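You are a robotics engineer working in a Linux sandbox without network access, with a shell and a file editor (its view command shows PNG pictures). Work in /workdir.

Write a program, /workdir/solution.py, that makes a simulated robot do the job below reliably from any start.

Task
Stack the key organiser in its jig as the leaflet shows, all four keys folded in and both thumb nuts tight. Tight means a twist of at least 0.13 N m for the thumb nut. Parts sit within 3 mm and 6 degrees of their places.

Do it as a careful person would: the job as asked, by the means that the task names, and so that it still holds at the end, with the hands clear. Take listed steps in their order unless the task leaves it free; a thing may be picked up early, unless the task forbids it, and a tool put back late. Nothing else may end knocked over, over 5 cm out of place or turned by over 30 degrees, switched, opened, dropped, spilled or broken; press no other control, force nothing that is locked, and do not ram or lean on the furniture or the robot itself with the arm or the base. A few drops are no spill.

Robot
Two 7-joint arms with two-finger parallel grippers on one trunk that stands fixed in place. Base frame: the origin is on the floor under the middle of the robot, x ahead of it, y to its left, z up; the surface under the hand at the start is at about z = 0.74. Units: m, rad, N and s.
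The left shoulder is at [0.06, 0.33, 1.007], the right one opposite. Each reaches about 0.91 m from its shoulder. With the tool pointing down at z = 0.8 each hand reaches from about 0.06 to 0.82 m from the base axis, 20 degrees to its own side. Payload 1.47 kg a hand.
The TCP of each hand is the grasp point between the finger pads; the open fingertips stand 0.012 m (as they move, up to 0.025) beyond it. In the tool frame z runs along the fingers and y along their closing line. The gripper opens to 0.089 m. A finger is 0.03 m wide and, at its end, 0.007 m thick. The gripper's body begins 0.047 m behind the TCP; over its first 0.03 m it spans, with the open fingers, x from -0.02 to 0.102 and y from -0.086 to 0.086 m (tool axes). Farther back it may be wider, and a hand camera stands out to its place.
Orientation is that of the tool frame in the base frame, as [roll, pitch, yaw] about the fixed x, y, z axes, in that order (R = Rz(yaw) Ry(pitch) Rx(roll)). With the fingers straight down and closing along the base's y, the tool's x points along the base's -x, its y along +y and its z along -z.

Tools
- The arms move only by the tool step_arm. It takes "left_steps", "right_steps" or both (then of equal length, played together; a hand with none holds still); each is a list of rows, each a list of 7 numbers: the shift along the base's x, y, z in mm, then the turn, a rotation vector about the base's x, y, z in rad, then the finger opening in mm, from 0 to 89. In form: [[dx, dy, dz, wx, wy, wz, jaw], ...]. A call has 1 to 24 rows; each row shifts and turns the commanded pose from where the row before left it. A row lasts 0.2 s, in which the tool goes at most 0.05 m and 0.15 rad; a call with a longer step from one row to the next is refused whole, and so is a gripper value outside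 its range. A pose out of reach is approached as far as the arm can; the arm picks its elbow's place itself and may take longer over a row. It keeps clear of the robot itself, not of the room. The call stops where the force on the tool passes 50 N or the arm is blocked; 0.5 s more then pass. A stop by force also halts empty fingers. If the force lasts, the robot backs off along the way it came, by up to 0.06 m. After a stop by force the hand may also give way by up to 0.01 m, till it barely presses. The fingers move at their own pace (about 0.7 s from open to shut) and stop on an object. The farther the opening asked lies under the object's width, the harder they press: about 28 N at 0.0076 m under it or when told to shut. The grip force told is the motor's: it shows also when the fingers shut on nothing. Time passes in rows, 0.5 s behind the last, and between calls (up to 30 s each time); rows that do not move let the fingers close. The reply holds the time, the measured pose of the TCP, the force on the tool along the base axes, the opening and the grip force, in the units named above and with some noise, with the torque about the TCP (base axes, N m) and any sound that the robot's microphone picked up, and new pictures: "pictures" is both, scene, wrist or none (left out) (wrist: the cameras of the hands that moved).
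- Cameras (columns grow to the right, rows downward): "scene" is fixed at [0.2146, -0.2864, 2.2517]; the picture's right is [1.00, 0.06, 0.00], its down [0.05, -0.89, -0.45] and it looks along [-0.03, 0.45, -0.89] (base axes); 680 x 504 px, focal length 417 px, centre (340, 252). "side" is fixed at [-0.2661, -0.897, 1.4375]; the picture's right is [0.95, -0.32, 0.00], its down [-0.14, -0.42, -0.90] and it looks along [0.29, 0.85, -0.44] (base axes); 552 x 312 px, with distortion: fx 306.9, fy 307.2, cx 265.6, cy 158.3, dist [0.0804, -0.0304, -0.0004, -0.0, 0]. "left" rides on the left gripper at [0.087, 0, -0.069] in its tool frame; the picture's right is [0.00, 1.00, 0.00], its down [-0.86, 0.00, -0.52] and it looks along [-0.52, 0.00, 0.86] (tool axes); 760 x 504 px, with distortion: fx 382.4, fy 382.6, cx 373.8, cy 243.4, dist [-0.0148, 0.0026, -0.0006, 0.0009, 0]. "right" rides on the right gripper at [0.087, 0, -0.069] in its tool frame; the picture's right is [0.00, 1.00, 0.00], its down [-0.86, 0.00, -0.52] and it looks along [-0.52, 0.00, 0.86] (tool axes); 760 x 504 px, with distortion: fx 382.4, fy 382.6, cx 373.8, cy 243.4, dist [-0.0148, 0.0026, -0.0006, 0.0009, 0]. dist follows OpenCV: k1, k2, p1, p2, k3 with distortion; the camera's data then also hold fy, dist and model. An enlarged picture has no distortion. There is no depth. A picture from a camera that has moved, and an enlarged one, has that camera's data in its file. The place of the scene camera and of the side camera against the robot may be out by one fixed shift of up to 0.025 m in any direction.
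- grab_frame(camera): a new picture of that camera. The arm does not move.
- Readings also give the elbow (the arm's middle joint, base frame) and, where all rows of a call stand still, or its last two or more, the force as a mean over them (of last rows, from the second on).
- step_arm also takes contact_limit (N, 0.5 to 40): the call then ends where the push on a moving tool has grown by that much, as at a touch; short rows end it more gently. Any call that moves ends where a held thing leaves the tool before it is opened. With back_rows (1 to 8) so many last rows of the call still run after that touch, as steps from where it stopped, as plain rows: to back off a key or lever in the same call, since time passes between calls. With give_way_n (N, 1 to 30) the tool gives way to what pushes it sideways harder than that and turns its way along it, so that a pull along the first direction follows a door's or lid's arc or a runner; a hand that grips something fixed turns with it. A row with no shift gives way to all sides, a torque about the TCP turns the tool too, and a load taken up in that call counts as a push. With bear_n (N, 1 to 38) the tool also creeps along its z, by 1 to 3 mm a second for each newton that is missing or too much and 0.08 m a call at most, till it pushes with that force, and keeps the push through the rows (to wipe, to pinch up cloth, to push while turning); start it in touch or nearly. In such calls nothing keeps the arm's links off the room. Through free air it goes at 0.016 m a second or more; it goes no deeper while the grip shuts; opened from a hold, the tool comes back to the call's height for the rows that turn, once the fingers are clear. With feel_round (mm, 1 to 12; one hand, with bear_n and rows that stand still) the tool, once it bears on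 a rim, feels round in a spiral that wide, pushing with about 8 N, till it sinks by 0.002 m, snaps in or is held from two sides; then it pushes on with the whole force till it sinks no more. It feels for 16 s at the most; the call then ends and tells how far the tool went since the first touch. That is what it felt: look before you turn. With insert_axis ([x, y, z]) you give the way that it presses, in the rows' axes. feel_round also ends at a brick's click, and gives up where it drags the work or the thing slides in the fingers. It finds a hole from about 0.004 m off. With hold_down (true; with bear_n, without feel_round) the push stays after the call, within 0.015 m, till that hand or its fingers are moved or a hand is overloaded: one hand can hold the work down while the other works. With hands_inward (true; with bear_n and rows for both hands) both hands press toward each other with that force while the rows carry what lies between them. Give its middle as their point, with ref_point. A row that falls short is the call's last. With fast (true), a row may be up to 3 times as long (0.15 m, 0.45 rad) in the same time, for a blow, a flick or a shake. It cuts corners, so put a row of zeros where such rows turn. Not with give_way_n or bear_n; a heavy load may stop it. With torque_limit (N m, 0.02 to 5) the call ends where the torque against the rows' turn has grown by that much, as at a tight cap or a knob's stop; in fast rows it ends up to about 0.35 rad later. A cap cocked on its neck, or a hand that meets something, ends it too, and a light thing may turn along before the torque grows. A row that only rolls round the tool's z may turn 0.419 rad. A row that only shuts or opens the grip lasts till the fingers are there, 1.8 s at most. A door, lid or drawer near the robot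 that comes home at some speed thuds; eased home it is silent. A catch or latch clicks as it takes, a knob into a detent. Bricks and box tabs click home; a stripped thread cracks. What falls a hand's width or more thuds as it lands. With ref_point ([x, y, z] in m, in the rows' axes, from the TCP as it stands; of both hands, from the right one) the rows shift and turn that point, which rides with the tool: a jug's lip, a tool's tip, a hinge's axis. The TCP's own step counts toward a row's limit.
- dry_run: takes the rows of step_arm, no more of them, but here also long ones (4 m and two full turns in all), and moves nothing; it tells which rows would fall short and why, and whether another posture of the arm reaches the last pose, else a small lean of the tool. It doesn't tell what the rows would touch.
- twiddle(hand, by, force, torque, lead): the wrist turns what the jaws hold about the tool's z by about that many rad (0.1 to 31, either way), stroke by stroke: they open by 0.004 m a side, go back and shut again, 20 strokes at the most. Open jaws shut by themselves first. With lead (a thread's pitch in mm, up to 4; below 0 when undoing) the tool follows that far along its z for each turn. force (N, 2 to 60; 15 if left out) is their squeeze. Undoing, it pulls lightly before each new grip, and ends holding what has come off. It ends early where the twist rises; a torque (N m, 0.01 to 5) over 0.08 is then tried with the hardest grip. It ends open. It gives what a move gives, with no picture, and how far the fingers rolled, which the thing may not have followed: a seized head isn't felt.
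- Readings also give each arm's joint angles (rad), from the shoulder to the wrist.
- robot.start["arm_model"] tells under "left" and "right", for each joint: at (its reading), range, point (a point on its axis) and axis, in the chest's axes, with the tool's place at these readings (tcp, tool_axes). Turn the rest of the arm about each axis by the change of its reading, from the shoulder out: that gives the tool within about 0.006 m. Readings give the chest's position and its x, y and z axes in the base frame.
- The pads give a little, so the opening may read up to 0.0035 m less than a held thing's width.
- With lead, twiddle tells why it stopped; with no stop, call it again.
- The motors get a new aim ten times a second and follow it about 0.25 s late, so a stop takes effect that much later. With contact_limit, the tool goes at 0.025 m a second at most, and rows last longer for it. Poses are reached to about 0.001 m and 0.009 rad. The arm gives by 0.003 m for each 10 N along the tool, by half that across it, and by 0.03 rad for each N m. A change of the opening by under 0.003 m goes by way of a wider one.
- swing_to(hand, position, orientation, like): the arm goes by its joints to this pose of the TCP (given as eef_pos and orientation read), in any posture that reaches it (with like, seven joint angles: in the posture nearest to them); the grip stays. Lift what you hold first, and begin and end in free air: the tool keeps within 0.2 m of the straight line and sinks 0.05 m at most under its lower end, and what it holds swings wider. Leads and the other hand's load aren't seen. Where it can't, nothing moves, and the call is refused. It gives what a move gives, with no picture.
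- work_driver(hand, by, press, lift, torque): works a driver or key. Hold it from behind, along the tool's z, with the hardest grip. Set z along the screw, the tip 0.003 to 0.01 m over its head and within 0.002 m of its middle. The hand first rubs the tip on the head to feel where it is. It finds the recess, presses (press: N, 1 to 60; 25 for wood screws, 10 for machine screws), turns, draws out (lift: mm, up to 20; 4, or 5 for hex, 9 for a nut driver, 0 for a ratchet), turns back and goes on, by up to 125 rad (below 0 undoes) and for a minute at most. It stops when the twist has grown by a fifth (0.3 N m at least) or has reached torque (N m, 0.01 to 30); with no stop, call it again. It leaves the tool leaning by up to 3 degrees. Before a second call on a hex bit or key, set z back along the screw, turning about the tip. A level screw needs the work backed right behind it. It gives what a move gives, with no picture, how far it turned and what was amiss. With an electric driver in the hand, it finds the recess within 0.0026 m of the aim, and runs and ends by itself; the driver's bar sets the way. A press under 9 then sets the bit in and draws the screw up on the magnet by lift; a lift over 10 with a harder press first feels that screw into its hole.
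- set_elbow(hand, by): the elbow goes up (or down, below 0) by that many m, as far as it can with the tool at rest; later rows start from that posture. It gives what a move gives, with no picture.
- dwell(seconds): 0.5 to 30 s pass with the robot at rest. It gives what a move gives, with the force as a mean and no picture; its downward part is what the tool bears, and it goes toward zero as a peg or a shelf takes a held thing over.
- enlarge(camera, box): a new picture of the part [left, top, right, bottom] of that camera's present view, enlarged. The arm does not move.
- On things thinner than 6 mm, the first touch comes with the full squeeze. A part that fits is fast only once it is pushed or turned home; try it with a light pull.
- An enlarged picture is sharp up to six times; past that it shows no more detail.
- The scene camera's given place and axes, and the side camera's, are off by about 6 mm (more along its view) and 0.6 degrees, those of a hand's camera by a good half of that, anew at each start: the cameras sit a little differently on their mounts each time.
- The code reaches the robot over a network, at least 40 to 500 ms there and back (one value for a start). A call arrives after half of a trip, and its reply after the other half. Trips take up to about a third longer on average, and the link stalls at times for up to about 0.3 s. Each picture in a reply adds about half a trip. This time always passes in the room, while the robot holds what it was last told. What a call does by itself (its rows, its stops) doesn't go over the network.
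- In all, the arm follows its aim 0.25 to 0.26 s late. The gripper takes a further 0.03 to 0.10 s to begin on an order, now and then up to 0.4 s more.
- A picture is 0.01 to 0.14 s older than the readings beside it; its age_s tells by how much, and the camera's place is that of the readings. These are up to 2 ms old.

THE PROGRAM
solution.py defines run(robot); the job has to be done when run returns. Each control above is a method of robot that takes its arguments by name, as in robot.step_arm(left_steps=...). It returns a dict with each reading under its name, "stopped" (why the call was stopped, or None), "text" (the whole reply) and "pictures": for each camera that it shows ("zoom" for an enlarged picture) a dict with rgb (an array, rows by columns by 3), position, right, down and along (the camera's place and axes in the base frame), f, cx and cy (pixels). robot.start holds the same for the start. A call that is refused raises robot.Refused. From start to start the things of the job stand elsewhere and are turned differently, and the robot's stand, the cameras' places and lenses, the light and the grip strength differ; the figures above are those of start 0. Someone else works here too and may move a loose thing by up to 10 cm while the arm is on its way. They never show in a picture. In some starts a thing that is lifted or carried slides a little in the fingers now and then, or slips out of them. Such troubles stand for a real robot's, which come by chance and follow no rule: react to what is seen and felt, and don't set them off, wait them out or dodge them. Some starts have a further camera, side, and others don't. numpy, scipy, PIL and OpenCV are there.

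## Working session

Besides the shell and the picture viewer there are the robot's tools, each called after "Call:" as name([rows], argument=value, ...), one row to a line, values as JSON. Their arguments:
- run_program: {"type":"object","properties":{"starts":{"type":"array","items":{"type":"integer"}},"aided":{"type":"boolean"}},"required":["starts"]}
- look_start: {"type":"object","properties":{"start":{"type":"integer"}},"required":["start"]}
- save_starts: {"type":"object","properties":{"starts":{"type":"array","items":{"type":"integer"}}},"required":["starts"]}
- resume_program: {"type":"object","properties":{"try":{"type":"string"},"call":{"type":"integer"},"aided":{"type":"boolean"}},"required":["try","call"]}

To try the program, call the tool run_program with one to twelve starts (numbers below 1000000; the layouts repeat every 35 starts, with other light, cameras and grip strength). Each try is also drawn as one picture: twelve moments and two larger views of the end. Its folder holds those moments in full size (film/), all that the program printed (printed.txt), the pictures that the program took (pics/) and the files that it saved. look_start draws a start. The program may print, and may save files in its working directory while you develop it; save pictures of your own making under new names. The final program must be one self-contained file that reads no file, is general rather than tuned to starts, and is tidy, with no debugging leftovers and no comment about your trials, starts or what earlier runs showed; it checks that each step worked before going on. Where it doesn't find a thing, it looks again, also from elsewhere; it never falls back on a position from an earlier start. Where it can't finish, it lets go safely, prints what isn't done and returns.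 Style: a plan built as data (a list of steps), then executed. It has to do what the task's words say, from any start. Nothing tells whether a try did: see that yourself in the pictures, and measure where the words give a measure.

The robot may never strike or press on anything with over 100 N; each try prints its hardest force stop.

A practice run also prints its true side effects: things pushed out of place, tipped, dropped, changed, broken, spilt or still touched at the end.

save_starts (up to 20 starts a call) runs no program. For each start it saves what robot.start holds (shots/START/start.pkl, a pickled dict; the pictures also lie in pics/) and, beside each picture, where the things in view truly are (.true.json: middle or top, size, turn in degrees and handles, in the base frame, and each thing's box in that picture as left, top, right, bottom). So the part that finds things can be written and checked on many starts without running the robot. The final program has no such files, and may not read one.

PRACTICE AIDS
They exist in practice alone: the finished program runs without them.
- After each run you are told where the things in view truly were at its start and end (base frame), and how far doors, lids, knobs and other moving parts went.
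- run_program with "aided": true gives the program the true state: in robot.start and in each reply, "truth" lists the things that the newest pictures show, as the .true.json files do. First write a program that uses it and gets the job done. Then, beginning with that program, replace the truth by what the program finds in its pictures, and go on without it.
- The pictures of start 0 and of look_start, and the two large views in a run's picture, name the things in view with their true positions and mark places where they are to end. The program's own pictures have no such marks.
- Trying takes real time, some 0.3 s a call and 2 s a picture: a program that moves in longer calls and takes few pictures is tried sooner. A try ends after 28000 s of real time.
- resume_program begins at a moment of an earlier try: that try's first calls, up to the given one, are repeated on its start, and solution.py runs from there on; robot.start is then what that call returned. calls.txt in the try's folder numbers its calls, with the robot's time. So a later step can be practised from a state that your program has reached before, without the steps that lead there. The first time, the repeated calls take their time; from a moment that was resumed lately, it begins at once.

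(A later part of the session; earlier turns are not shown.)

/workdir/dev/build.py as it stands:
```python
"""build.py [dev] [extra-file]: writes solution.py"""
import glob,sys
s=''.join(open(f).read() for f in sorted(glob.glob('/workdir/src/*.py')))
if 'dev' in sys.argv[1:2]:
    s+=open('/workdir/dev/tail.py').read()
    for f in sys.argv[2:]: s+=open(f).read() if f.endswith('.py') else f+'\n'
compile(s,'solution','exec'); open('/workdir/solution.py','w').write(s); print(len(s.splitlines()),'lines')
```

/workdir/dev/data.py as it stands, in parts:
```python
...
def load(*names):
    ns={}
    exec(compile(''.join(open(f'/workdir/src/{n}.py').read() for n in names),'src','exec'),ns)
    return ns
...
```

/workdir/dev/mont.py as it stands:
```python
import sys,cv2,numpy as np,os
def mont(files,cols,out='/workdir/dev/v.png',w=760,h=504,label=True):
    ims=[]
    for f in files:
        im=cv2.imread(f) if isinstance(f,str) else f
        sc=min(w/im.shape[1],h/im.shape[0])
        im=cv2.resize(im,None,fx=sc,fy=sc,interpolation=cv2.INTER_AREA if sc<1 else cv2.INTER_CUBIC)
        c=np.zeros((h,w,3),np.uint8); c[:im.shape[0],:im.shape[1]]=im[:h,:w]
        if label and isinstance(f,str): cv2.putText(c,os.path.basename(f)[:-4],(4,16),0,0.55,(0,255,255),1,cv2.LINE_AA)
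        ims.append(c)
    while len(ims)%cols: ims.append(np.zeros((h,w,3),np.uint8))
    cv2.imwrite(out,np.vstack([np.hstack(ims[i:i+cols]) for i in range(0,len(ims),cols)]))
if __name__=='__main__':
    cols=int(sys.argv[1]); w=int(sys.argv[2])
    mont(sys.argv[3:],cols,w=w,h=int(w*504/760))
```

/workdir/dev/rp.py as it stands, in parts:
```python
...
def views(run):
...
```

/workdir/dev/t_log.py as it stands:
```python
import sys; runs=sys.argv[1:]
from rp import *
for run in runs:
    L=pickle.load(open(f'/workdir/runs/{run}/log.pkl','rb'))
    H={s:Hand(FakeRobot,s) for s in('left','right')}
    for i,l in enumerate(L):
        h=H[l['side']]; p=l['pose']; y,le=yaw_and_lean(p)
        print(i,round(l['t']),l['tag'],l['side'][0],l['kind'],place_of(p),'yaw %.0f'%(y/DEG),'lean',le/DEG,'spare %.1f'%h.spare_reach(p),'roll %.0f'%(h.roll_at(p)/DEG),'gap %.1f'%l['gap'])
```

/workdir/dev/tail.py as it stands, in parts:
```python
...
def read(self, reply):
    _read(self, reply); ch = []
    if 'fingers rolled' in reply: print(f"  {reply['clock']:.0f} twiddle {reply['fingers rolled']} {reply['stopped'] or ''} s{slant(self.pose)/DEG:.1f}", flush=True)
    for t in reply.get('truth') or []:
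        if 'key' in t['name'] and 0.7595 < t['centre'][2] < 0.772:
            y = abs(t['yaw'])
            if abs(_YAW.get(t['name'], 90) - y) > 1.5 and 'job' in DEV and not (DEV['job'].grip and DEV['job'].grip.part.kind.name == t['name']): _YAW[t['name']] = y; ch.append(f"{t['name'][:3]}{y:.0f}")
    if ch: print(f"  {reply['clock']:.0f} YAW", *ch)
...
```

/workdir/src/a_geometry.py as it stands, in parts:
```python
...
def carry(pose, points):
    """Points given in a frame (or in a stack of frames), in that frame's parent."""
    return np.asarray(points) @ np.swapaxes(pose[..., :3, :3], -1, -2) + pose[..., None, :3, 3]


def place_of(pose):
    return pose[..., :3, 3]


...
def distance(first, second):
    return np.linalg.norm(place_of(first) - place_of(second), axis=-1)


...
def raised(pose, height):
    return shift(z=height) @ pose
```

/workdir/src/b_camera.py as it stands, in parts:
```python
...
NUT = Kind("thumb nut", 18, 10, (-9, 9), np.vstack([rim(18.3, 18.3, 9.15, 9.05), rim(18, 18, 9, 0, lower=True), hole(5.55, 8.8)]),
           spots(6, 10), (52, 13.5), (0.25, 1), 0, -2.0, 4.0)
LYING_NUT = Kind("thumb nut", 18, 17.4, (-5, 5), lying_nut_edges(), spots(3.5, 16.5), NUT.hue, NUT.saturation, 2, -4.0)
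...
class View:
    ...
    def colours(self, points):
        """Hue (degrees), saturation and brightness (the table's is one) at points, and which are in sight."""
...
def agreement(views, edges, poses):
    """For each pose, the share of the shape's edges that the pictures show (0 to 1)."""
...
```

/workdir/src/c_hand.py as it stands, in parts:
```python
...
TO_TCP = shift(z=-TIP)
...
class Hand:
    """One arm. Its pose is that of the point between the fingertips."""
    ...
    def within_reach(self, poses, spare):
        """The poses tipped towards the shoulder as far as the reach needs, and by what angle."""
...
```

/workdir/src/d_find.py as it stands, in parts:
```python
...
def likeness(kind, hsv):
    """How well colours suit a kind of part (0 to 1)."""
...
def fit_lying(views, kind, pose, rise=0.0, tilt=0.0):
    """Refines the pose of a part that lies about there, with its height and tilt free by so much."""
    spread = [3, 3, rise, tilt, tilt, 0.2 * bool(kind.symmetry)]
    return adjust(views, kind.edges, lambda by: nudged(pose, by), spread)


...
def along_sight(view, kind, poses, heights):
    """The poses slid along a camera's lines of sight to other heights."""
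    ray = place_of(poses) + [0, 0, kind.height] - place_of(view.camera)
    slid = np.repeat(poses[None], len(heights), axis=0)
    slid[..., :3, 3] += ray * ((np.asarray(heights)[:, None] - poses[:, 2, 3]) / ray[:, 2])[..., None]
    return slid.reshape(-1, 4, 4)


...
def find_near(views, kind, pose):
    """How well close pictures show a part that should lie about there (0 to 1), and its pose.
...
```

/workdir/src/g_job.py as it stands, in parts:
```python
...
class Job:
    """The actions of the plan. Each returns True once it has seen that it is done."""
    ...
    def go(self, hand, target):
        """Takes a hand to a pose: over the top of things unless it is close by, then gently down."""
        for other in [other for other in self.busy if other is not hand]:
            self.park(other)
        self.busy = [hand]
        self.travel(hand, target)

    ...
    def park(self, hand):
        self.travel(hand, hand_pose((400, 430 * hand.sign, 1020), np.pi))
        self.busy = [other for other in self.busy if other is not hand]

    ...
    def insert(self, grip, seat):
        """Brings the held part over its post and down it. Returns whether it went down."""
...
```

```bash
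cd /workdir/runs; for r in 96 111 101; do echo == $r; cat 022_start$r/printed.txt | cut -c1-250 | grep -v "twiddle\|straddle" | head -62; done
```

```text
== 96
  73 find_parts [729.9  15.  740. ] h90 s0 | spa[ 677 -163  756] spa[ 676 -223  756] blu[735 206 756] thu[ 879 -191  740] yel[597 214 756] thu[ 597 -189  748] top[ 732 -194  756] red[644 211 756] gre[689 208 756]
  127 pick l red key c0.8 direct slant2 held[-0.3  0.  -1. ] gap22.1 roll98
  133 see_held [ 1.1  0.  -0.6] h-0 s2
  143 feel 15.0
  143 insert True [ 1.1 -0.8  1.4] F[-0.3, -0.3, 0.9]
  148 on_post [-0.4 -0.4  0. ] h0 s0
  162 approach c5.3 [735.2 206.  756. ] h-93 s0
  169 pick l blue key c5.3 direct slant21 held[-8.   0.   0.2] gap21.9 roll276
  181 see_held [-8.2  0.  -0. ] h-180 s21
  194 insert True [-0.8 -0.4  2.2] F[1.1, 0.5, -0.7]
  198 on_post [-0.8 -0.   0. ] h0 s0
  226 pick r spacer c1.8 direct slant12 held[ 0.2  0.  -1.7] gap19.9 roll109
  232 see_held [-0.8  0.  -3.3] h-180 s12
  238 insert True [ 0.1 -0.2  6.7] F[-0.5, -0.3, -0.1]
  243 on_post [-0.4 -0.   0. ] h0 s0
  260 pick r spacer c0.8 direct slant6 held[-0.3  0.  -1. ] gap20.2 roll104
  267 see_held [ 0.4  0.  -0.8] h180 s6
  273 insert True [ 0.4 -0.   2.1] F[-0.1, -0.4, 1.0]
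  278 on_post [-0.   0.4  0. ] h0 s0
  swung red key -1.0 agree 0.61
  swung blue key 0.2 agree 0.74
  312 pick l yellow key c0.8 direct slant2 held[ 0.3  0.  -1.3] gap21.9 roll99
  318 see_held [ 0.4  0.  -1.3] h-0 s2
  323 insert True [-0.3 -0.   0. ] F[-0.3, 0.3, 0.6]
  328 on_post [-0.8 -0.4  0. ] h0 s0
  351 pick l green key c3.7 direct slant18 held[ 4.3  0.  -0. ] gap21.8 roll278
  363 see_held [ 4.   0.  -0.1] h-179 s18
  373 feel 7.1
  373 insert True [-0.8  0.3 -0. ] F[0.1, 0.6, 1.0]
  378 on_post [-0.8 -0.   0. ] h0 s0
  swung yellow key -1.8 agree 0.70
  swung green key 0.4 agree 0.73
  414 pick r top bar c2.8 direct slant15 held[ 4.6  0.  -1. ] gap22.0 roll102
  420 see_held [4.  0.  1.2] h0 s15
  424 jog 0.1
  424 insert True [ 0.3 -0.3  0.1] F[-0.1, 0.2, 0.6]
  429 on_post [ 0.4 -0.4  0. ] h0 s0
  450 approach c12.2 [ 593.6 -186.2  740. ] h90 s0
While trying to run a nut down the left post: the fingers met something over the thumb nut.
  491 find_parts [729.9  15.  740. ] h90 s0 | thu[ 597 -189  748] thu[ 879 -191  740]
  531 pick l thumb nut c1.5 direct slant9 held[-0.7  0.   2.7] gap16.6 roll144
  539 see_held [-0.6  0.   2.8] h180 s9
  545 YAW blu92
  545 insert True [ 0.  -0.2  4.6] F[-0.5, 0.6, -0.5]
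  550 on_post [-0.  0.  4.] h0 s0
  739 on_post [0.3 0.5 0. ] h0 s0
  739 screw True torque 0.06
  764 approach c40.8 [ 879.8 -191.1  740. ] h90 s0
  772 pick r thumb nut c40.8 direct slant31 held[-4.8  0.   7.2] gap16.9 roll149
  780 see_held [-4.3  0.   7.5] h-180 s31
  790 insert True [ 0.1 -0.2  4.8] F[1.4, 0.0, 0.3]
  795 on_post [-0.5  0.3  0. ] h0 s0
  831 YAW red92
  978 on_post [0.3 0.  0. ] h0 s0
  978 screw True torque 0.06
  1002 on_post [0. 0. 0.] h0 s0
  1002 screw True torque 0.2
  1039 on_post [-0.   0.5  0. ] h0 s0
  1039 screw True torque 0.2
The key organiser is stacked and both nuts are tight.
== 111
  51 settle astray
  81 find_parts [730.2 115.1 740. ] h90 s0 | spa[698 -54 756] spa[ 705 -114  756] thu[614  58 740] top[757 -77 756] gre[700 309 756] yel[615 343 756] red[658 326 756] thu[601 -20 740] blu[743 292 756]
  136 pick l red key c0.2 direct slant0 held[-0.5  0.  -0.8] gap22.0 roll249
  142 see_held [-0.7  0.  -0.8] h-180 s0
  151 feel 14.6
  151 insert True [-0.4 -0.5  0.5] F[-0.3, -0.6, 1.0]
  156 on_post [-0.4 -0.8  0. ] h2 s0
  173 pick l blue key c0.7 direct slant2 held[ 0.1  0.  -0.3] gap21.7 roll251
  184 see_held [ 0.2  0.  -0.3] h180 s2
  195 insert True [-0.1  0.6  1. ] F[0.2, 0.6, 0.4]
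  200 on_post [0. 0. 0.] h-0 s0
  217 pick l spacer c1.3 direct slant9 held[ 1.6  0.  -1.1] gap20.1 roll126
  225 see_held [ 1.9  0.  -1. ] h-180 s10
  235 YAW red88
  235 feel 15.8
  235 insert True [-0.2 -1.3  2.4] F[1.4, -0.6, 0.1]
  239 on_post [-0.4 -1.2  0. ] h-0 s0
  272 pick r spacer c2.5 direct slant15 held[ 0.1  0.  -1. ] gap19.7 roll114
  279 see_held [ 0.  0. -1.] h-180 s15
  284 insert True [0.  0.5 3.2] F[1.4, 0.5, 1.5]
  289 on_post [-0.8  0.8  0. ] h-0 s0
  swung red key 1.6 agree 0.65
  swung blue key -0.4 agree 0.78
  321 pick l yellow key c0.2 direct slant0 held[-0.4  0.  -0.4] gap22.2 roll247
  328 see_held [-0.5  0.  -0.4] h-180 s0
  341 feel 15.0
  341 insert True [-0.1 -1.4  0. ] F[1.0, -0.3, 0.9]
  346 on_post [-0.  -1.2  0. ] h-0 s0
  361 pick l green key c0.8 direct slant2 held[ 0.1  0.  -1.8] gap21.9 roll250
  373 see_held [ 0.4  0.  -1.7] h-180 s2
  379 insert True [0.8 0.9 0. ] F[0.8, -0.2, 1.3]
  384 on_post [1.2 0.4 0. ] h-0 s0
  swung yellow key -0.3 agree 0.67
  swung green key -0.9 agree 0.78
  413 approach c12.7 [756.5 -77.1 756. ] h97 s0
  421 pick r top bar c12.7 VIA slant13 held[ 4.7  0.  -1.9] gap21.6 roll102
  435 set_down [642.  148.5 740. ] h90 s0
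  462 pick l top bar c0.5 direct slant0 held[0.9 0.  0.4] gap22.1 roll107
While trying to put the top bar on both posts: stopped in row 4 (left hand): the held thing left the tool; the commanded pose is now the measured one.
  497 find_parts [730.2 115.1 740. ] h90 s0 | thu[614  58 740] top[664 148 740] LY[601 -21 740]
  543 pick l top bar c0.5 direct slant0 held[-0.8  0.   0.6] gap22.0 roll107
  550 see_held [-0.8  0.   0.6] h180 s0
  559 home_in [0.3 0.5]
  562 jog -0.2
  562 insert True [-0.6  1.  -0.2] F[0.0, 0.9, 0.5]
  567 on_post [-0.8  0.8  0. ] h-0 s0
  588 pick l thumb nut c0.0 direct slant0 held[-0.6  0.   1.9] gap16.8 roll176
  595 see_held [-0.  0.  2.] h180 s0
  599 insert True [0.4 0.4 4.4] F[-0.5, -0.1, 1.0]
  605 on_post [ 0.4 -0.   4. ] h-0 s7
  794 on_post [-0.5  0.2  0. ] h-0 s0
  794 screw True torque 0.06
  808 approach c12.3 [600.6 -22.  740. ] h94 s0
  815 pick l thumb nut c12.3 VIA slant21 held[-2.7  0.   6.4] gap16.8 roll127
  846 settle astray
  853 settle astray
  861 find_parts [730.2 115.1 740. ] h90 s0 | thu[658  59 740]
  861 set_down [661.2  68.2 740. ] h70 s0
  890 settle astray
While trying to run a nut down the right post: the thumb nut is not where it was seen.
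  928 find_parts [730.2 115.1 740. ] h90 s0 | thu[651 150 740]
  965 pick l thumb nut c0.3 direct slant4 held[-0.1  0.   2.8] gap16.9 roll177
== 101
  37 settle astray
  56 find_parts [505.9 455.9 740. ] h135 s0 | spa[591 284 756] spa[634 242 756] thu[536 484 740] thu[695 403 740] top[652 303 756] yel[287 499 756] blu[388 594 756] gre[354 562 756] red[321 531 756]
  95 settle astray
  109 pick l red key c0.3 direct slant0 held[ 0.3  0.  -0.4] gap21.8 roll95
  116 see_held [ 0.4  0.  -0.4] h1 s0
  127 feel 14.3
  127 insert True [-0.5 -0.6  0.9] F[-1.2, -0.8, 1.0]
  130 YAW red45
  130 on_post [-0.8 -0.3  0. ] h0 s0
  143 pick l blue key c0.3 direct slant0 held[ 0.6  0.  -0.5] gap21.9 roll94
  153 see_held [ 0.5  0.  -0.5] h0 s0
  158 insert True [ 0.2 -0.8  1.1] F[-0.4, -0.7, -0.1]
  161 YAW blu135
  162 on_post [ 0.  -0.6  0. ] h-0 s0
  181 pick l spacer c0.1 direct slant0 held[ 0.2  0.  -1.9] gap19.9 roll141
  186 see_held [ 0.2  0.  -1.9] h-180 s0
  211 YAW red42
  211 feel 15.0
  211 insert True [0.3 1.  2.5] F[-4.2, 0.2, 2.4]
  217 on_post [0.3 0.3 0. ] h0 s0
  236 pick l spacer c0.2 direct slant0 held[-0.3  0.  -3. ] gap19.9 roll137
  244 see_held [-0.3  0.  -3. ] h180 s0
  250 insert True [-0.4  0.3  3.8] F[1.6, -0.1, 1.1]
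  255 on_post [-0.3  0.3  0. ] h-0 s0
  swung red key 2.0 agree 0.55
  swung blue key -0.3 agree 0.80
  280 pick l yellow key c0.3 direct slant0 held[-0.6  0.  -0.6] gap21.8 roll96
  287 see_held [-0.8  0.  -0.7] h-1 s0
  294 insert True [ 0.4 -0.8 -0.3] F[-0.3, 1.3, 0.0]
  297 YAW yel45
  299 on_post [ 0.3 -0.3  0. ] h0 s0
  317 pick l green key c0.3 direct slant0 held[-1.3  0.  -1. ] gap22.0 roll95
  329 see_held [-1.9  0.  -1.1] h1 s0
  352 feel 7.3
  352 insert True [-0.6  0.9 -0.3] F[0.2, 2.9, 6.4]
  356 YAW gre135
  358 settle astray
  358 on_post [-0.8  0.8  0. ] h-0 s0
  swung yellow key -0.4 agree 0.59
  swung green key -0.1 agree 0.75
  383 pick l top bar c0.1 direct slant0 held[ 1.1  0.  -1.4] gap22.0 roll138
  390 see_held [ 1.2  0.  -1.5] h180 s0
  403 jog -0.2
  403 insert True [-0.2 -0.7 -0.2] F[0.0, 0.4, 2.2]
  408 on_post [-0.8 -0.8  0. ] h-0 s0
  423 pick l thumb nut c0.0 direct slant0 held[-0.4  0.   1. ] gap17.7 roll168
  430 see_held [-0.5  0.   1. ] h-180 s0
  435 insert True [0.1 0.4 4.8] F[-1.1, -0.5, 0.0]
  438 on_post [ 0.3 -0.3  4. ] h0 s7
  618 on_post [0.1 0.1 0. ] h0 s0
  618 screw True torque 0.06
While trying to run a nut down the right post: the thumb nut is not where it was seen.
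  649 find_parts [505.9 455.9 740. ] h135 s0 | LY[538 480 740]
While trying to run a nut down the right post: no thumb nut is seen where a hand can take it.
  664 settle astray
  675 find_parts [505.9 455.9 740. ] h135 s0 | LY[910 199 740]
While trying to run a nut down the right post: no thumb nut is seen where a hand can take it.
  705 find_parts [505.9 455.9 740. ] h135 s0 | LY[539 480 740]
While trying to run a nut down the right post: no thumb nut is seen where a hand can take it.
  731 find_parts [505.9 455.9 740. ] h135 s0 | LY[539 480 740]
While trying to run a nut down the right post: no thumb nut is seen where a hand can take it.
  755 find_parts [505.9 455.9 740. ] h135 s0 | LY[910 198 740]
```

```bash
cd /workdir/runs/022_start113; ls film; python3 - <<'E'
import sys; sys.path.insert(0,'/workdir/dev')
from mont import mont
import cv2,glob
fs=sorted(glob.glob('film/*'))
print(fs)
ims=[cv2.imread(f) for f in fs if f.endswith('png') or f.endswith('jpg')]
print(ims[0].shape)
import os; os.chdir('/workdir/dev')
h,w=ims[0].shape[:2]
mont([ims[i][int(h*.2):,int(w*.35):] for i in (2,5,7,8,9,10)],3,w=500,h=460)
E
```

```text
00_0s.png
01_43s.png
02_71s.png
03_150s.png
04_188s.png
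05_263s.png
06_326s.png
07_467s.png
08_578s.png
09_834s.png
10_1000s.png
11_1111s.png
['film/00_0s.png', 'film/01_43s.png', 'film/02_71s.png', 'film/03_150s.png', 'film/04_188s.png', 'film/05_263s.png', 'film/06_326s.png', 'film/07_467s.png', 'film/08_578s.png', 'film/09_834s.png', 'film/10_1000s.png', 'film/11_1111s.png']
(400, 640, 3)
```

View /workdir/dev/v.png

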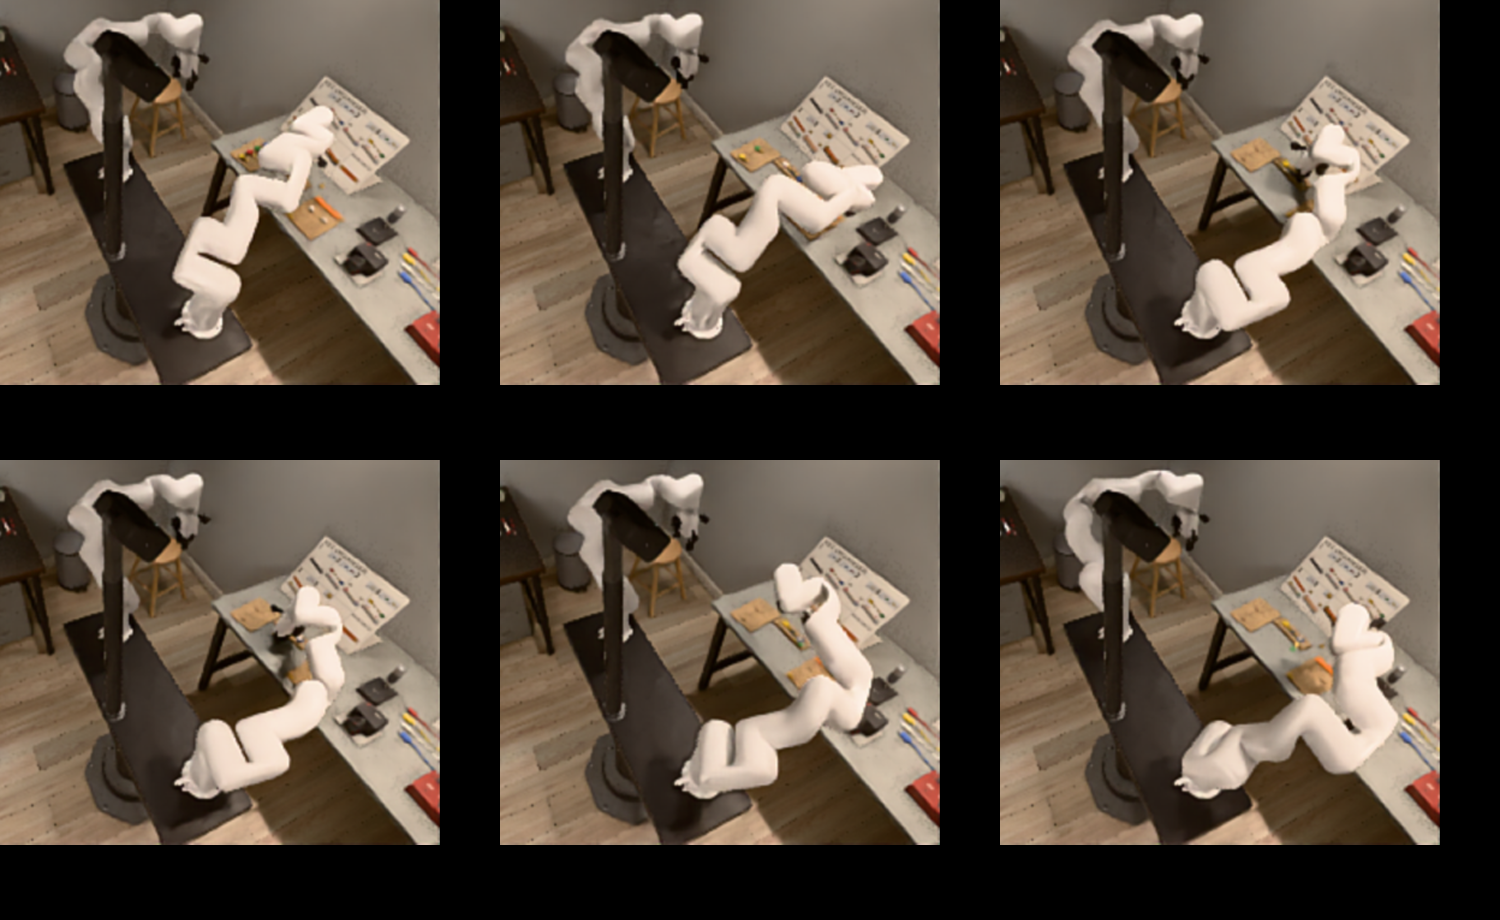

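```bash
cd /workdir/dev; python3 t_log.py 022_start101 | sed -n '33,50p'; python3 t_log.py 022_start96 | sed -n '38,52p';  python3 t_log.py 022_start111 | sed -n '34,80p'
```

```text
32 358 on_post l green key [534.5 422.5 796.5] yaw -45 lean [ 0.7 -0.1] spare 233.2 roll 304 gap 31.5
33 366 look_from l None [505.2 456.9 824.9] yaw 135 lean [ 0.1 -0.3] spare 251.0 roll 119 gap 88.8
34 372 approach l top bar [651.7 300.8 807.8] yaw 135 lean [ 0.1 -0.3] spare 126.3 roll 138 gap 30.5
35 377 approach l top bar [650.8 304.2 774.5] yaw 135 lean [ 0.1 -0.3] spare 130.9 roll 137 gap 30.5
36 390 see_held l top bar [505.6 457.  789.6] yaw 135 lean [ 0.1 -0.3] spare 257.1 roll 119 gap 22.0
37 408 on_post l top bar [506.3 456.7 801.6] yaw 134 lean [ 0.1 -0.3] spare 254.6 roll 119 gap 31.1
38 413 approach l thumb nut [694.5 403.3 796.4] yaw 175 lean [0.  0.2] spare 82.3 roll 168 gap 26.6
39 416 approach l thumb nut [694.1 402.5 762.1] yaw 175 lean [0.  0.2] spare 85.4 roll 168 gap 26.6
40 430 see_held l thumb nut [475.3 488.3 791.3] yaw -175 lean [ 0.3 -0.1] spare 274.6 roll 164 gap 17.7
41 438 on_post l thumb nut [475.4 487.4 813.1] yaw -175 lean [ 0.3 -0.1] spare 271.0 roll 164 gap 26.7
42 618 on_post l thumb nut [474.4 488.3 810.1] yaw 63 lean [0.1 0.1] spare 272.7 roll 42 gap 34.9
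43 626 approach l thumb nut [539.6 486.8 796.4] yaw -135 lean [-0.  -0.1] spare 215.9 roll 207 gap 27.0
44 637 look_from l None [248.8 550.  973.6] yaw -135 lean [-21.9 -21.7] spare 465.8 roll 176 gap 88.3
45 641 look_from l None [345.6 450.2 974.7] yaw -135 lean [-21.9 -21.7] spare 442.7 roll 202 gap 88.3
46 644 look_from l None [459.2 337.5 975.5] yaw -135 lean [-21.9 -21.7] spare 348.2 roll 224 gap 88.3
47 649 look_from l None [570.5 227.4 974.1] yaw -135 lean [-21.9 -22.1] spare 222.9 roll 236 gap 88.3
48 660 look_from l None [381.2 543.  974.7] yaw -135 lean [-21.9 -22.1] spare 403.4 roll 192 gap 88.3
49 666 look_from l None [479.6 444.4 975.6] yaw -135 lean [-21.9 -22.1] spare 344.8 roll 210 gap 88.3
37 420 see_held r top bar [729.5  10.2 788.5] yaw -90 lean [ -0.5 -15. ] spare 3.4 roll 117 gap 22.0
38 429 on_post r top bar [729.8  10.6 802.8] yaw -90 lean [ -0.3 -15.5] spare 1.9 roll 117 gap 30.5
39 445 approach l thumb nut [ 597.7 -188.5  806. ] yaw 140 lean [-4.8  4. ] spare 3.4 roll 184 gap 26.8
40 450 approach l thumb nut [ 599.7 -190.8  769.6] yaw 140 lean [-5.3  4.2] spare 5.6 roll 184 gap 26.8
41 468 look_from l None [613.3 266.1 975.7] yaw 180 lean [-30.8  -0.2] spare 258.6 roll 186 gap 88.8
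42 474 look_from l None [614.8 125.5 973.3] yaw 180 lean [-30.8  -0.2] spare 219.1 roll 200 gap 88.8
43 485 look_from r None [612.9 -34.3 974.3] yaw -180 lean [-30.6  -0.8] spare 178.5 roll 208 gap 88.9
44 491 look_from r None [ 613.9 -195.7  975. ] yaw -180 lean [-30.6  -0.8] spare 244.0 roll 193 gap 88.9
45 516 approach l thumb nut [ 596.4 -188.6  807.6] yaw 100 lean [-1.7  8.5] spare 8.5 roll 144 gap 26.6
46 521 approach l thumb nut [ 597.5 -189.6  771. ] yaw 100 lean [-1.7  8.5] spare 9.4 roll 144 gap 26.6
47 539 see_held l thumb nut [729.7  59.6 792.6] yaw 120 lean [-4.5  7.4] spare 32.6 roll 142 gap 16.6
48 550 on_post l thumb nut [730.   60.  814.2] yaw 120 lean [-4.5  7.4] spare 30.5 roll 142 gap 27.0
49 739 on_post l thumb nut [730.5  59.3 810.1] yaw 173 lean [-1.3  0.5] spare 3.7 roll 195 gap 34.7
50 759 approach r thumb nut [ 878.5 -191.1  804. ] yaw -139 lean [-24.9 -18.4] spare 8.3 roll 149 gap 26.4
51 764 approach r thumb nut [ 879.3 -191.4  769.3] yaw -139 lean [-24.9 -18.4] spare 6.5 roll 149 gap 26.4
33 384 on_post l green key [730.2  69.9 797.1] yaw 90 lean [-0.1  1.7] spare 6.0 roll 111 gap 31.1
34 388 look_from l None [729.7 116.  823.1] yaw 90 lean [-0.1 -0.2] spare 15.5 roll 108 gap 88.8
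35 408 approach r top bar [759.2 -81.9 806.6] yaw -83 lean [ -1.  -13.4] spare 2.9 roll 102 gap 30.9
36 413 approach r top bar [758.7 -80.5 772.8] yaw -83 lean [ -0.8 -13. ] spare 3.7 roll 102 gap 30.9
37 449 approach l top bar [641.4 148.9 795.4] yaw 90 lean [-0.1  0. ] spare 112.6 roll 107 gap 30.9
38 453 approach l top bar [641.8 149.1 760.4] yaw 90 lean [-0.1  0. ] spare 115.0 roll 107 gap 30.9
39 476 look_from l None [613.2 365.8 974.5] yaw 180 lean [-31.1   0.3] spare 263.9 roll 176 gap 88.8
40 482 look_from l None [613.6 223.9 976.1] yaw 180 lean [-31.1   0.1] spare 252.4 roll 191 gap 88.8
41 493 look_from r None [614.5  65.1 974.4] yaw 180 lean [-31.3  -0.2] spare 119.1 roll 216 gap 88.8
42 497 look_from r None [614.5 -94.7 974.2] yaw 180 lean [-31.3  -0.2] spare 208.7 roll 203 gap 88.8
43 532 approach l top bar [664.3 148.2 794.4] yaw 90 lean [ 0.  -0.1] spare 90.0 roll 107 gap 30.6
44 536 approach l top bar [663.7 147.8 760.6] yaw 90 lean [ 0.  -0.1] spare 93.1 roll 107 gap 30.6
45 550 see_held l top bar [731.  115.2 790.8] yaw 90 lean [ 0.  -0.1] spare 17.2 roll 108 gap 22.0
46 567 on_post l top bar [729.6 113.8 803.3] yaw 90 lean [-0.  -0.1] spare 17.2 roll 108 gap 30.8
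47 573 approach l thumb nut [614.2  58.4 797.3] yaw 150 lean [0.3 0.2] spare 103.2 roll 176 gap 26.6
48 579 approach l thumb nut [613.6  57.8 760.3] yaw 150 lean [0.3 0.2] spare 106.4 roll 176 gap 26.6
49 595 see_held l thumb nut [730.5 159.7 792.1] yaw 160 lean [0. 0.] spare 30.1 roll 174 gap 16.8
50 605 on_post l thumb nut [731.5 160.1 814.5] yaw 160 lean [ 0.  -0.1] spare 26.6 roll 174 gap 26.8
51 794 on_post l thumb nut [730.1 159.4 811. ] yaw 170 lean [ 0.2 -0.1] spare 27.3 roll 185 gap 34.9
52 803 approach l lying [600.8 -20.7 801.7] yaw 91 lean [-0.5 21.2] spare 127.5 roll 124 gap 26.7
53 808 approach l lying [601.1 -21.7 765.6] yaw 94 lean [-1.6 21. ] spare 132.0 roll 127 gap 26.7
54 835 look_from l None [703.2 266.  974.8] yaw 180 lean [-31.1   0. ] spare 178.3 roll 186 gap 88.6
55 840 look_from l None [703.8 124.9 973.1] yaw 180 lean [-31.1   0. ] spare 144.7 roll 198 gap 88.6
56 856 look_from r None [704.6 -34.4 975.5] yaw 180 lean [-31.1  -0.2] spare 105.9 roll 205 gap 88.8
57 861 look_from r None [ 705.1 -196.3  976.9] yaw 180 lean [-31.1   0.1] spare 163.3 roll 192 gap 88.8
58 893 approach l thumb nut [658.6  58.4 796. ] yaw 160 lean [-3.9  1.2] spare 83.7 roll 185 gap 27.2
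59 897 approach l thumb nut [658.9  58.9 761.9] yaw 160 lean [-3.9  1.2] spare 85.9 roll 184 gap 27.2
60 907 look_from l None [663.9 315.3 973.7] yaw 180 lean [-31.   0.] spare 218.3 roll 181 gap 88.8
61 912 look_from l None [663.1 174.  974.5] yaw 180 lean [-31.   0.] spare 195.5 roll 194 gap 88.8
62 923 look_from r None [666.1  13.8 976.3] yaw 180 lean [-30.8   0.4] spare 108.9 roll 210 gap 88.8
63 928 look_from r None [ 662.9 -146.6  975.8] yaw 180 lean [-30.9   0.3] spare 185.8 roll 197 gap 88.8
64 951 approach l thumb nut [651.7 150.  798.2] yaw 160 lean [-3.9  1.4] spare 122.3 roll 177 gap 27.5
65 957 approach l thumb nut [652.8 149.5 762.1] yaw 160 lean [-3.8  1.4] spare 123.2 roll 177 gap 27.5
66 972 see_held l thumb nut [729.4  70.5 793.2] yaw 160 lean [-3.8  1.4] spare 23.2 roll 181 gap 16.9
67 980 on_post l thumb nut [730.2  70.3 814.4] yaw 160 lean [-3.9  1.4] spare 20.9 roll 181 gap 27.0
68 1173 on_post l thumb nut [729.7  71.  810.8] yaw 166 lean [-0.4  0.2] spare 4.1 roll 187 gap 35.0
69 1198 on_post l thumb nut [729.9  69.5 812.1] yaw -179 lean [-0.4  0. ] spare 3.1 roll 203 gap 34.9
70 1224 on_post l thumb nut [729.7 160.2 811.4] yaw 179 lean [-0. -0.] spare 28.9 roll 194 gap 36.6
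```

```bash
cd /workdir/dev; python3 t_show.py 022_start113:32 022_start96:39,40 022_start101:43 022_start111:57,58,59,65 2>&1 | tail -12
```

```text
022_start11 32 see_held green key exp [4.4 0.  0. ] fit [ 2.5 -0.2 -0.7] true [ 3.6 -0.3 -1.5] tilt 4 yaw 91.0 gap 22.1 agree 0.46 0.75 s5
022_start96 39 approach thumb nut exp [ 0. -0.  0.] fit [ 2.6  3.3 -8. ] true [0.1 0.3 0. ] tilt 0 yaw 165.0 gap 26.8 agree 0.63 0.68 s0
022_start96 40 approach thumb nut exp [-0. -0.  0.] fit [-2.8 -3.5  8. ] true [-2.5 -3.   8. ] tilt 0 yaw 165.0 gap 26.8 agree 0.50 0.64 s0
022_start10 43 approach thumb nut exp [0. 0. 0.] fit [ 0.  -0.3  0. ] true [0.2 0.2 0. ] tilt 0 yaw 34.0 gap 27.0 agree 0.80 0.81 s0
Traceback (most recent call last):
  File "/workdir/dev/t_show.py", line 9, in <module>
    v=V[int(i)]; l=v.l; k=KIND[l['kind']]; E=l['expect']
                          ~~~~^^^^^^^^^^^
KeyError: None
```

```bash
cd /workdir/dev; python3 t_show.py 022_start113:32 022_start96:39,40 022_start101:43 022_start111:58,59,64,65 2>&1 | tail -12; cat > /tmp/a.py <<'E'
exec(open('rp.py').read())
V,J=views('022_start101'); v=V[43]; E=v.l['expect']
for k in (NUT,LYING_NUT):
    m,p=find_near([v],k,E); print(m,place_of(p)); hsv,seen=v.colours(carry(p,k.face)); print(hsv.T,likeness(k,hsv).mean(), agreement([v],k.edges,p))
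print(v.lens.grey)
V,J=views('022_start96'); E=V[40].l['expect']; T=V[39].l['expect']
for vs in ([V[39]],[V[40]],V[39:41]):
    print([ (z,round(float(agreement(vs,NUT.edges,fit_lying(vs,NUT,along_sight(vs[-1],NUT,T[None],[z])[0]))),2)) for z in range(736,760,2)])
    m,p=find_near(vs,NUT,E); print(m,place_of(p))
E
python3 /tmp/a.py
```

```text
022_start11 32 see_held green key exp [4.4 0.  0. ] fit [ 2.5 -0.2 -0.7] true [ 3.6 -0.3 -1.5] tilt 4 yaw 91.0 gap 22.1 agree 0.46 0.75 s5
022_start96 39 approach thumb nut exp [ 0. -0.  0.] fit [ 2.6  3.3 -8. ] true [0.1 0.3 0. ] tilt 0 yaw 165.0 gap 26.8 agree 0.63 0.68 s0
022_start96 40 approach thumb nut exp [-0. -0.  0.] fit [-2.8 -3.5  8. ] true [-2.5 -3.   8. ] tilt 0 yaw 165.0 gap 26.8 agree 0.50 0.64 s0
022_start10 43 approach thumb nut exp [0. 0. 0.] fit [ 0.  -0.3  0. ] true [0.2 0.2 0. ] tilt 0 yaw 34.0 gap 27.0 agree 0.80 0.81 s0
022_start11 58 approach thumb nut exp [0. 0. 0.] fit [ 0.4 -0.4  0. ] true [ 0.4 -0.1  0. ] tilt 0 yaw -132.0 gap 27.2 agree 0.69 0.72 s0
022_start11 59 approach thumb nut exp [0. 0. 0.] fit [ 1.2 -2.8  0. ] true [91.   7.3  0. ] tilt 0 yaw -124.0 gap 27.2 agree 0.04 0.11 s0
022_start11 64 approach thumb nut exp [0. 0. 0.] fit [ 0.3 -0.2  0. ] true [-0.1  0.2  0. ] tilt 0 yaw -124.0 gap 27.5 agree 0.74 0.75 s0
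022_start11 65 approach thumb nut exp [0. 0. 0.] fit [-0.1  0.1  0. ] true [-0.4  0.4  0. ] tilt 0 yaw -124.0 gap 27.5 agree 0.80 0.80 s0
0.0 [536.4 484.2 740. ]
[[35.4 35.4 33.  34.  33.8 34.5 38.  38.5 38.2 38.  36.3 35.5 36.8 37.1 37.  36.2]
 [ 1.   1.   1.   1.   1.   1.   0.9  0.9  0.9  1.   1.   1.   1.   1.   1.   1. ]
 [ 0.3  0.3  0.4  0.4  0.4  0.4  0.5  0.6  0.5  0.4  0.3  0.3  0.3  0.3  0.3  0.3]] 0.09889667 0.809433047789856
0.0 [535.8 483.4 740. ]
[[22.  26.5 32.7 36.4 36.6 36.4 36.1 39.2 29.3 38.6 32.5 32.6 33.5 34.9 33.4 25.7]
 [ 1.   1.   0.9  0.9  0.9  1.   1.   0.8  0.9  0.8  1.   1.   1.   0.9  1.   1. ]
 [ 0.2  0.2  0.3  0.4  0.5  0.4  0.5  0.5  0.2  0.5  0.4  0.4  0.4  0.4  0.3  0.2]] 0.078497574 0.4938319258356642
[137.1 136.  133. ]
[(736, 0.66), (738, 0.67), (740, 0.68), (742, 0.67), (744, 0.66), (746, 0.64), (748, 0.62), (750, 0.6), (752, 0.57), (754, 0.55), (756, 0.53), (758, 0.51)]
0.6787588840744738 [ 594.  -186.5  740. ]
[(736, 0.53), (738, 0.55), (740, 0.56), (742, 0.6), (744, 0.63), (746, 0.64), (748, 0.64), (750, 0.63), (752, 0.6), (754, 0.55), (756, 0.48), (758, 0.42)]
0.5909435791376253 [ 597.5 -189.3  748. ]
[(736, 0.52), (738, 0.58), (740, 0.6), (742, 0.61), (744, 0.64), (746, 0.64), (748, 0.62), (750, 0.58), (752, 0.55), (754, 0.51), (756, 0.48), (758, 0.41)]
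0.604306443327542 [ 593.6 -186.2  740. ]
```

View /workdir/dev/v.png

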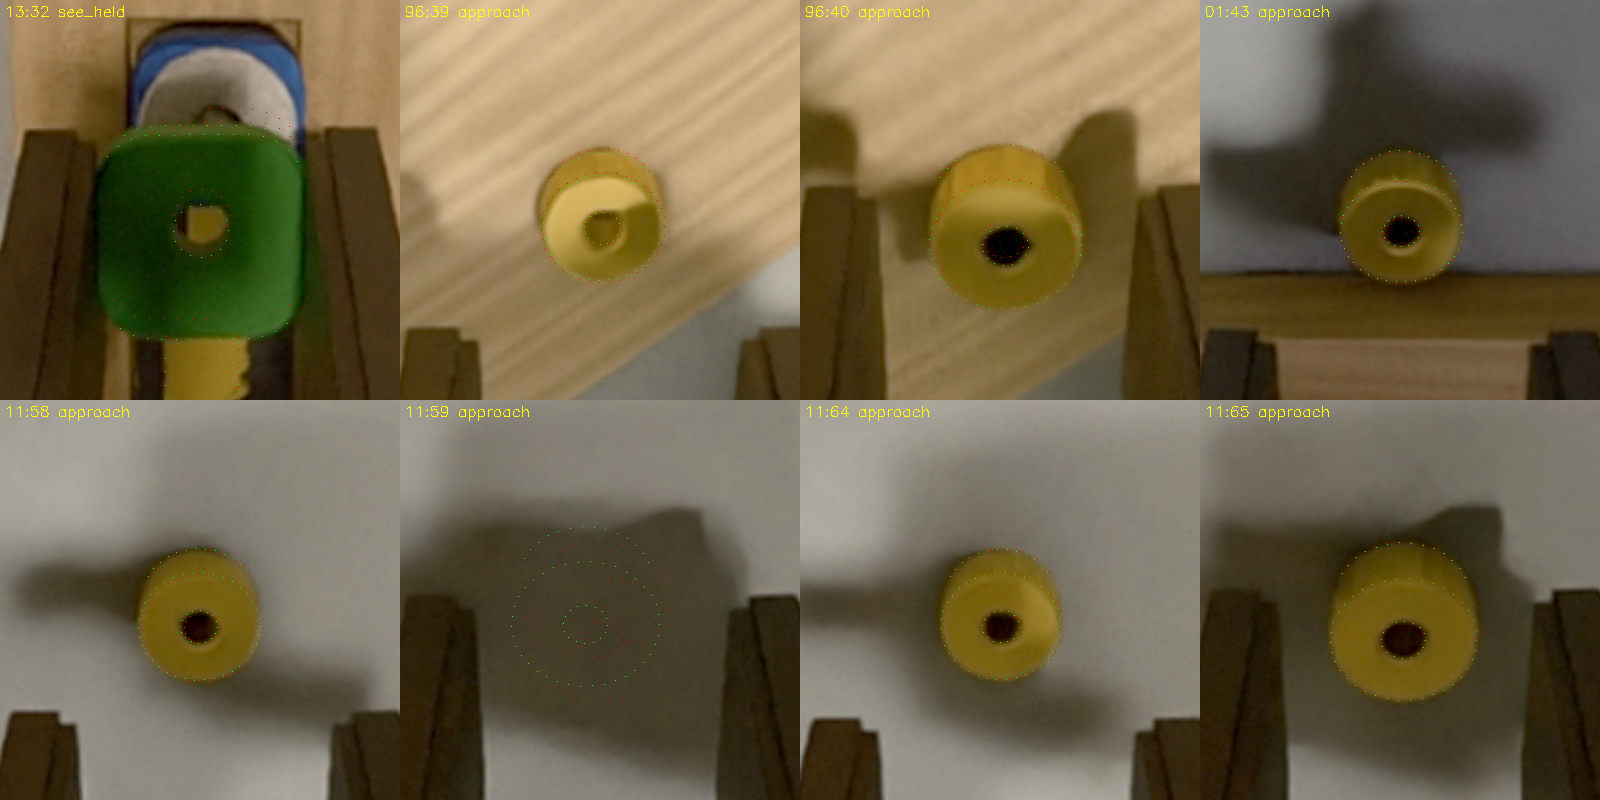

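```bash
cd /workdir
python3 - <<'E'
import pickle,numpy as np
L=pickle.load(open('/workdir/runs/022_start113/log.pkl','rb'))
seq=[(l['side'],l['pose'].round(5).tolist()) for l in L[:37]]
open('/workdir/dev/x_posture.py','w').write(f'''
SEQ={seq!r}
def run(robot):
    job=Job(robot,[]); H={{h.side:h for h in job.hands}}
    np.set_printoptions(precision=2)
    def J(h): return np.array(h.reply[h.side+'_joint angles'])
    _f=Hand.follow
    def follow(self,path,**o):
        r=None
        for k in range(0,len(path),8):
            r=_f(self,path[k:k+8],**o)
            if self.side=='right': print('   ',self.side[0],place_of(self.pose).round(),'j',J(self),'err %.1f'%distance(self.pose,self.aim),r or '')
        return r
    Hand.follow=follow
    for h in job.hands: print('start',h.side,J(h))
    for i,(side,p) in enumerate(SEQ):
        p=np.array(p); h=H[side]
        u,_,vt=np.linalg.svd(p[:3,:3]); p[:3,:3]=u@vt
        p=raised(p,max(0,815-p[2,3])); p=h.within_reach(p,6)[0]
        job.go(h,p); print(i,side[0],place_of(p).round(),'j',J(h),'elbow',h.reply[side+'_elbow'],'err %.1f'%distance(h.pose,p),flush=True)
    h=H['right']; job.park(h); print('parked',J(h))
    tcp=h.aim@TO_TCP; t=h.reply['clock']
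    r=robot.swing_to(hand='right',position=(place_of(tcp)/1000).tolist(),orientation=Rotation.from_matrix(tcp[:3,:3]).as_euler('xyz').tolist(),like=[-0.3,-0.3,0,1.8,0,1.3,0])
    print(r['text'],r['clock']-t); h.read(r); h.aim=h.pose
    job.go(h,raised(np.array(SEQ[23][1]),25)); print(J(h))
''')
E
python3 dev/build.py dev dev/x_posture.py
```

```text
1478 lines
```

Call:
run_program(starts=[113], aided=true)

```text
start 113: the program ran to its end; ended at 265 s after 144 calls; force stops 0; side effects: none; picture: runs/023_start113/film.png
truly, at the start (base frame, m): red key middle [0.638, 0.165, 0.758], turned -82.0 degrees; blue key middle [0.729, 0.177, 0.758], turned -82.0 degrees; yellow key middle [0.593, 0.159, 0.758], turned -82.0 degrees; green key middle [0.684, 0.171, 0.758], turned -82.0 degrees; white spacer middle [0.672, -0.158, 0.757], turned -85.0 degrees; white spacer middle [0.677, -0.217, 0.757], turned -85.0 degrees; orange top bar middle [0.73, -0.183, 0.758], turned -85.0 degrees; thumb nut middle [0.797, -0.087, 0.745], turned -87.0 degrees; thumb nut middle [0.575, -0.152, 0.753], turned 1.0 degrees; camera middle [0.655, -0.405, 0.781], turned -90.0 degrees; ribbed beech board middle [0.665, -0.188, 0.748], turned -85.0 degrees; ribbed beech board middle [0.661, 0.168, 0.748], turned -82.0 degrees; microphone middle [0.82, -0.335, 0.82], turned -90.0 degrees; bottom bar middle [0.73, 0.015, 0.768], turned -90.0 degrees; blue plug middle [0.77, -0.502, 0.746], turned 0.0 degrees; yellow plug middle [0.84, -0.457, 0.746], turned 0.0 degrees
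truly, at the end (base frame, m): red key middle [0.638, 0.165, 0.758], turned -82.0 degrees; blue key middle [0.729, 0.177, 0.758], turned -82.0 degrees; yellow key middle [0.593, 0.159, 0.758], turned -82.0 degrees; green key middle [0.684, 0.171, 0.758], turned -82.0 degrees; white spacer middle [0.672, -0.158, 0.757], turned -85.0 degrees; white spacer middle [0.677, -0.217, 0.757], turned -85.0 degrees; orange top bar middle [0.73, -0.183, 0.758], turned -85.0 degrees; thumb nut middle [0.797, -0.087, 0.745], turned -87.0 degrees; thumb nut middle [0.575, -0.152, 0.753], turned 1.0 degrees; bottom bar middle [0.73, 0.015, 0.768], turned -90.0 degrees; ribbed beech board middle [0.665, -0.188, 0.748], turned -85.0 degrees; ribbed beech board middle [0.661, 0.168, 0.748], turned -82.0 degrees; leaflet middle [0.962, 0.044, 0.873], turned -91.0 degrees; microphone middle [0.82, -0.335, 0.82], turned -90.0 degrees; camera middle [0.655, -0.405, 0.781], turned -90.0 degrees
06 -2.12  1.24 -0.84  1.24 -0.69] err 1.3 
33 r [643.  -3. 815.] j [ 3.05 -1.06 -2.12  1.24 -0.84  1.24 -0.69] elbow [0.3348, -0.3113, 1.1291] err 1.3
    r [642.  -3. 816.] j [ 3.04 -1.06 -2.12  1.24 -0.84  1.24 -0.7 ] err 1.2 
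34 r [641.  -3. 815.] j [ 3.04 -1.06 -2.12  1.24 -0.84  1.24 -0.7 ] elbow [0.332, -0.3136, 1.1296] err 1.2
    r [702. -24. 815.] j [ 3.06 -1.43 -1.61  0.9  -1.39  1.54 -0.75] err 1.0 
35 r [701. -24. 815.] j [ 3.06 -1.43 -1.61  0.9  -1.39  1.54 -0.75] elbow [0.3553, -0.3032, 1.0471] err 1.0
    r [717. -34. 814.] j [ 3.06 -1.44 -1.61  0.85 -1.39  1.52 -0.86] err 1.1 
36 r [717. -34. 815.] j [ 3.06 -1.44 -1.61  0.85 -1.39  1.52 -0.86] elbow [0.3543, -0.3007, 1.0434] err 1.1
    r [ 583. -202.  904.] j [ 2.26 -1.29 -1.36  1.78 -1.24  1.64  0.02] err 2.8 
    r [ 397. -433. 1026.] j [ 1.4  -1.27 -0.87  2.12 -0.91  1.94  0.62] err 6.9 
    r [ 397. -433. 1026.] j [ 1.4  -1.26 -0.87  2.12 -0.91  1.94  0.62] err 7.0 
    r [ 397. -433. 1026.] j [ 1.4  -1.26 -0.87  2.12 -0.91  1.94  0.62] err 6.9 
  250 settle astray
    r [ 401. -428. 1017.] j [ 1.41 -1.26 -0.9   2.13 -0.91  1.93  0.62] err 3.5 
    r [ 401. -428. 1017.] j [ 1.41 -1.26 -0.9   2.13 -0.91  1.93  0.62] err 3.5 
  253 settle astray
    r [ 400. -429. 1020.] j [ 1.4  -1.27 -0.89  2.13 -0.91  1.92  0.63] err 0.7 
parked [ 1.4  -1.27 -0.89  2.13 -0.91  1.92  0.63]
clock: 256.7
left_eef_pos: [0.4004, 0.4308, 1.0469]
left_orientation: [-3.14, -0.002, 0.0]
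left_wrist_force: [-0.6, -0.4, 0.2]
left_wrist_torque: [-0.03, 0.01, -0.01]
left_finger_gap: 0.089
left_gripper_force: 0.0
left_joint angles: [0.323, -0.49, -0.487, 2.217, -0.229, 1.37, -0.068]
left_elbow: [-0.0223, 0.383, 1.2856]
right_eef_pos: [0.4005, -0.4293, 1.0444]
right_orientation: [3.141, 0.004, 0.003]
right_wrist_force: [1.2, -0.8, -0.5]
right_wrist_torque: [-0.03, 0.0, 0.02]
right_finger_gap: 0.0888
right_gripper_force: 0.1
right_joint angles: [-0.234, -0.421, -0.04, 2.227, -0.017, 1.339, -0.271]
right_elbow: [-0.0108, -0.3133, 1.2946]
chest position: [0.0001, 0.0003, 1.0069]
chest axes: [[1.0, 0.0, -0.0001], [0.0, 1.0, 0.0], [0.0001, 0.0, 1.0]] 2.6999999999999886
    r [ 540. -257.  931.] j [-0.03  0.03  0.17  2.05  0.02  1.02 -0.17] err 2.1 
    r [731. -28. 815.] j [ 0.31  1.07  0.24  0.8  -0.2   1.18 -0.21] err 0.7 
    r [732. -27. 817.] j [ 0.32  1.08  0.23  0.79 -0.2   1.18 -0.21] err 2.9 
    r [732. -27. 816.] j [ 0.32  1.08  0.23  0.79 -0.2   1.18 -0.21] err 2.7 
[ 0.32  1.08  0.23  0.79 -0.2   1.18 -0.21]
```

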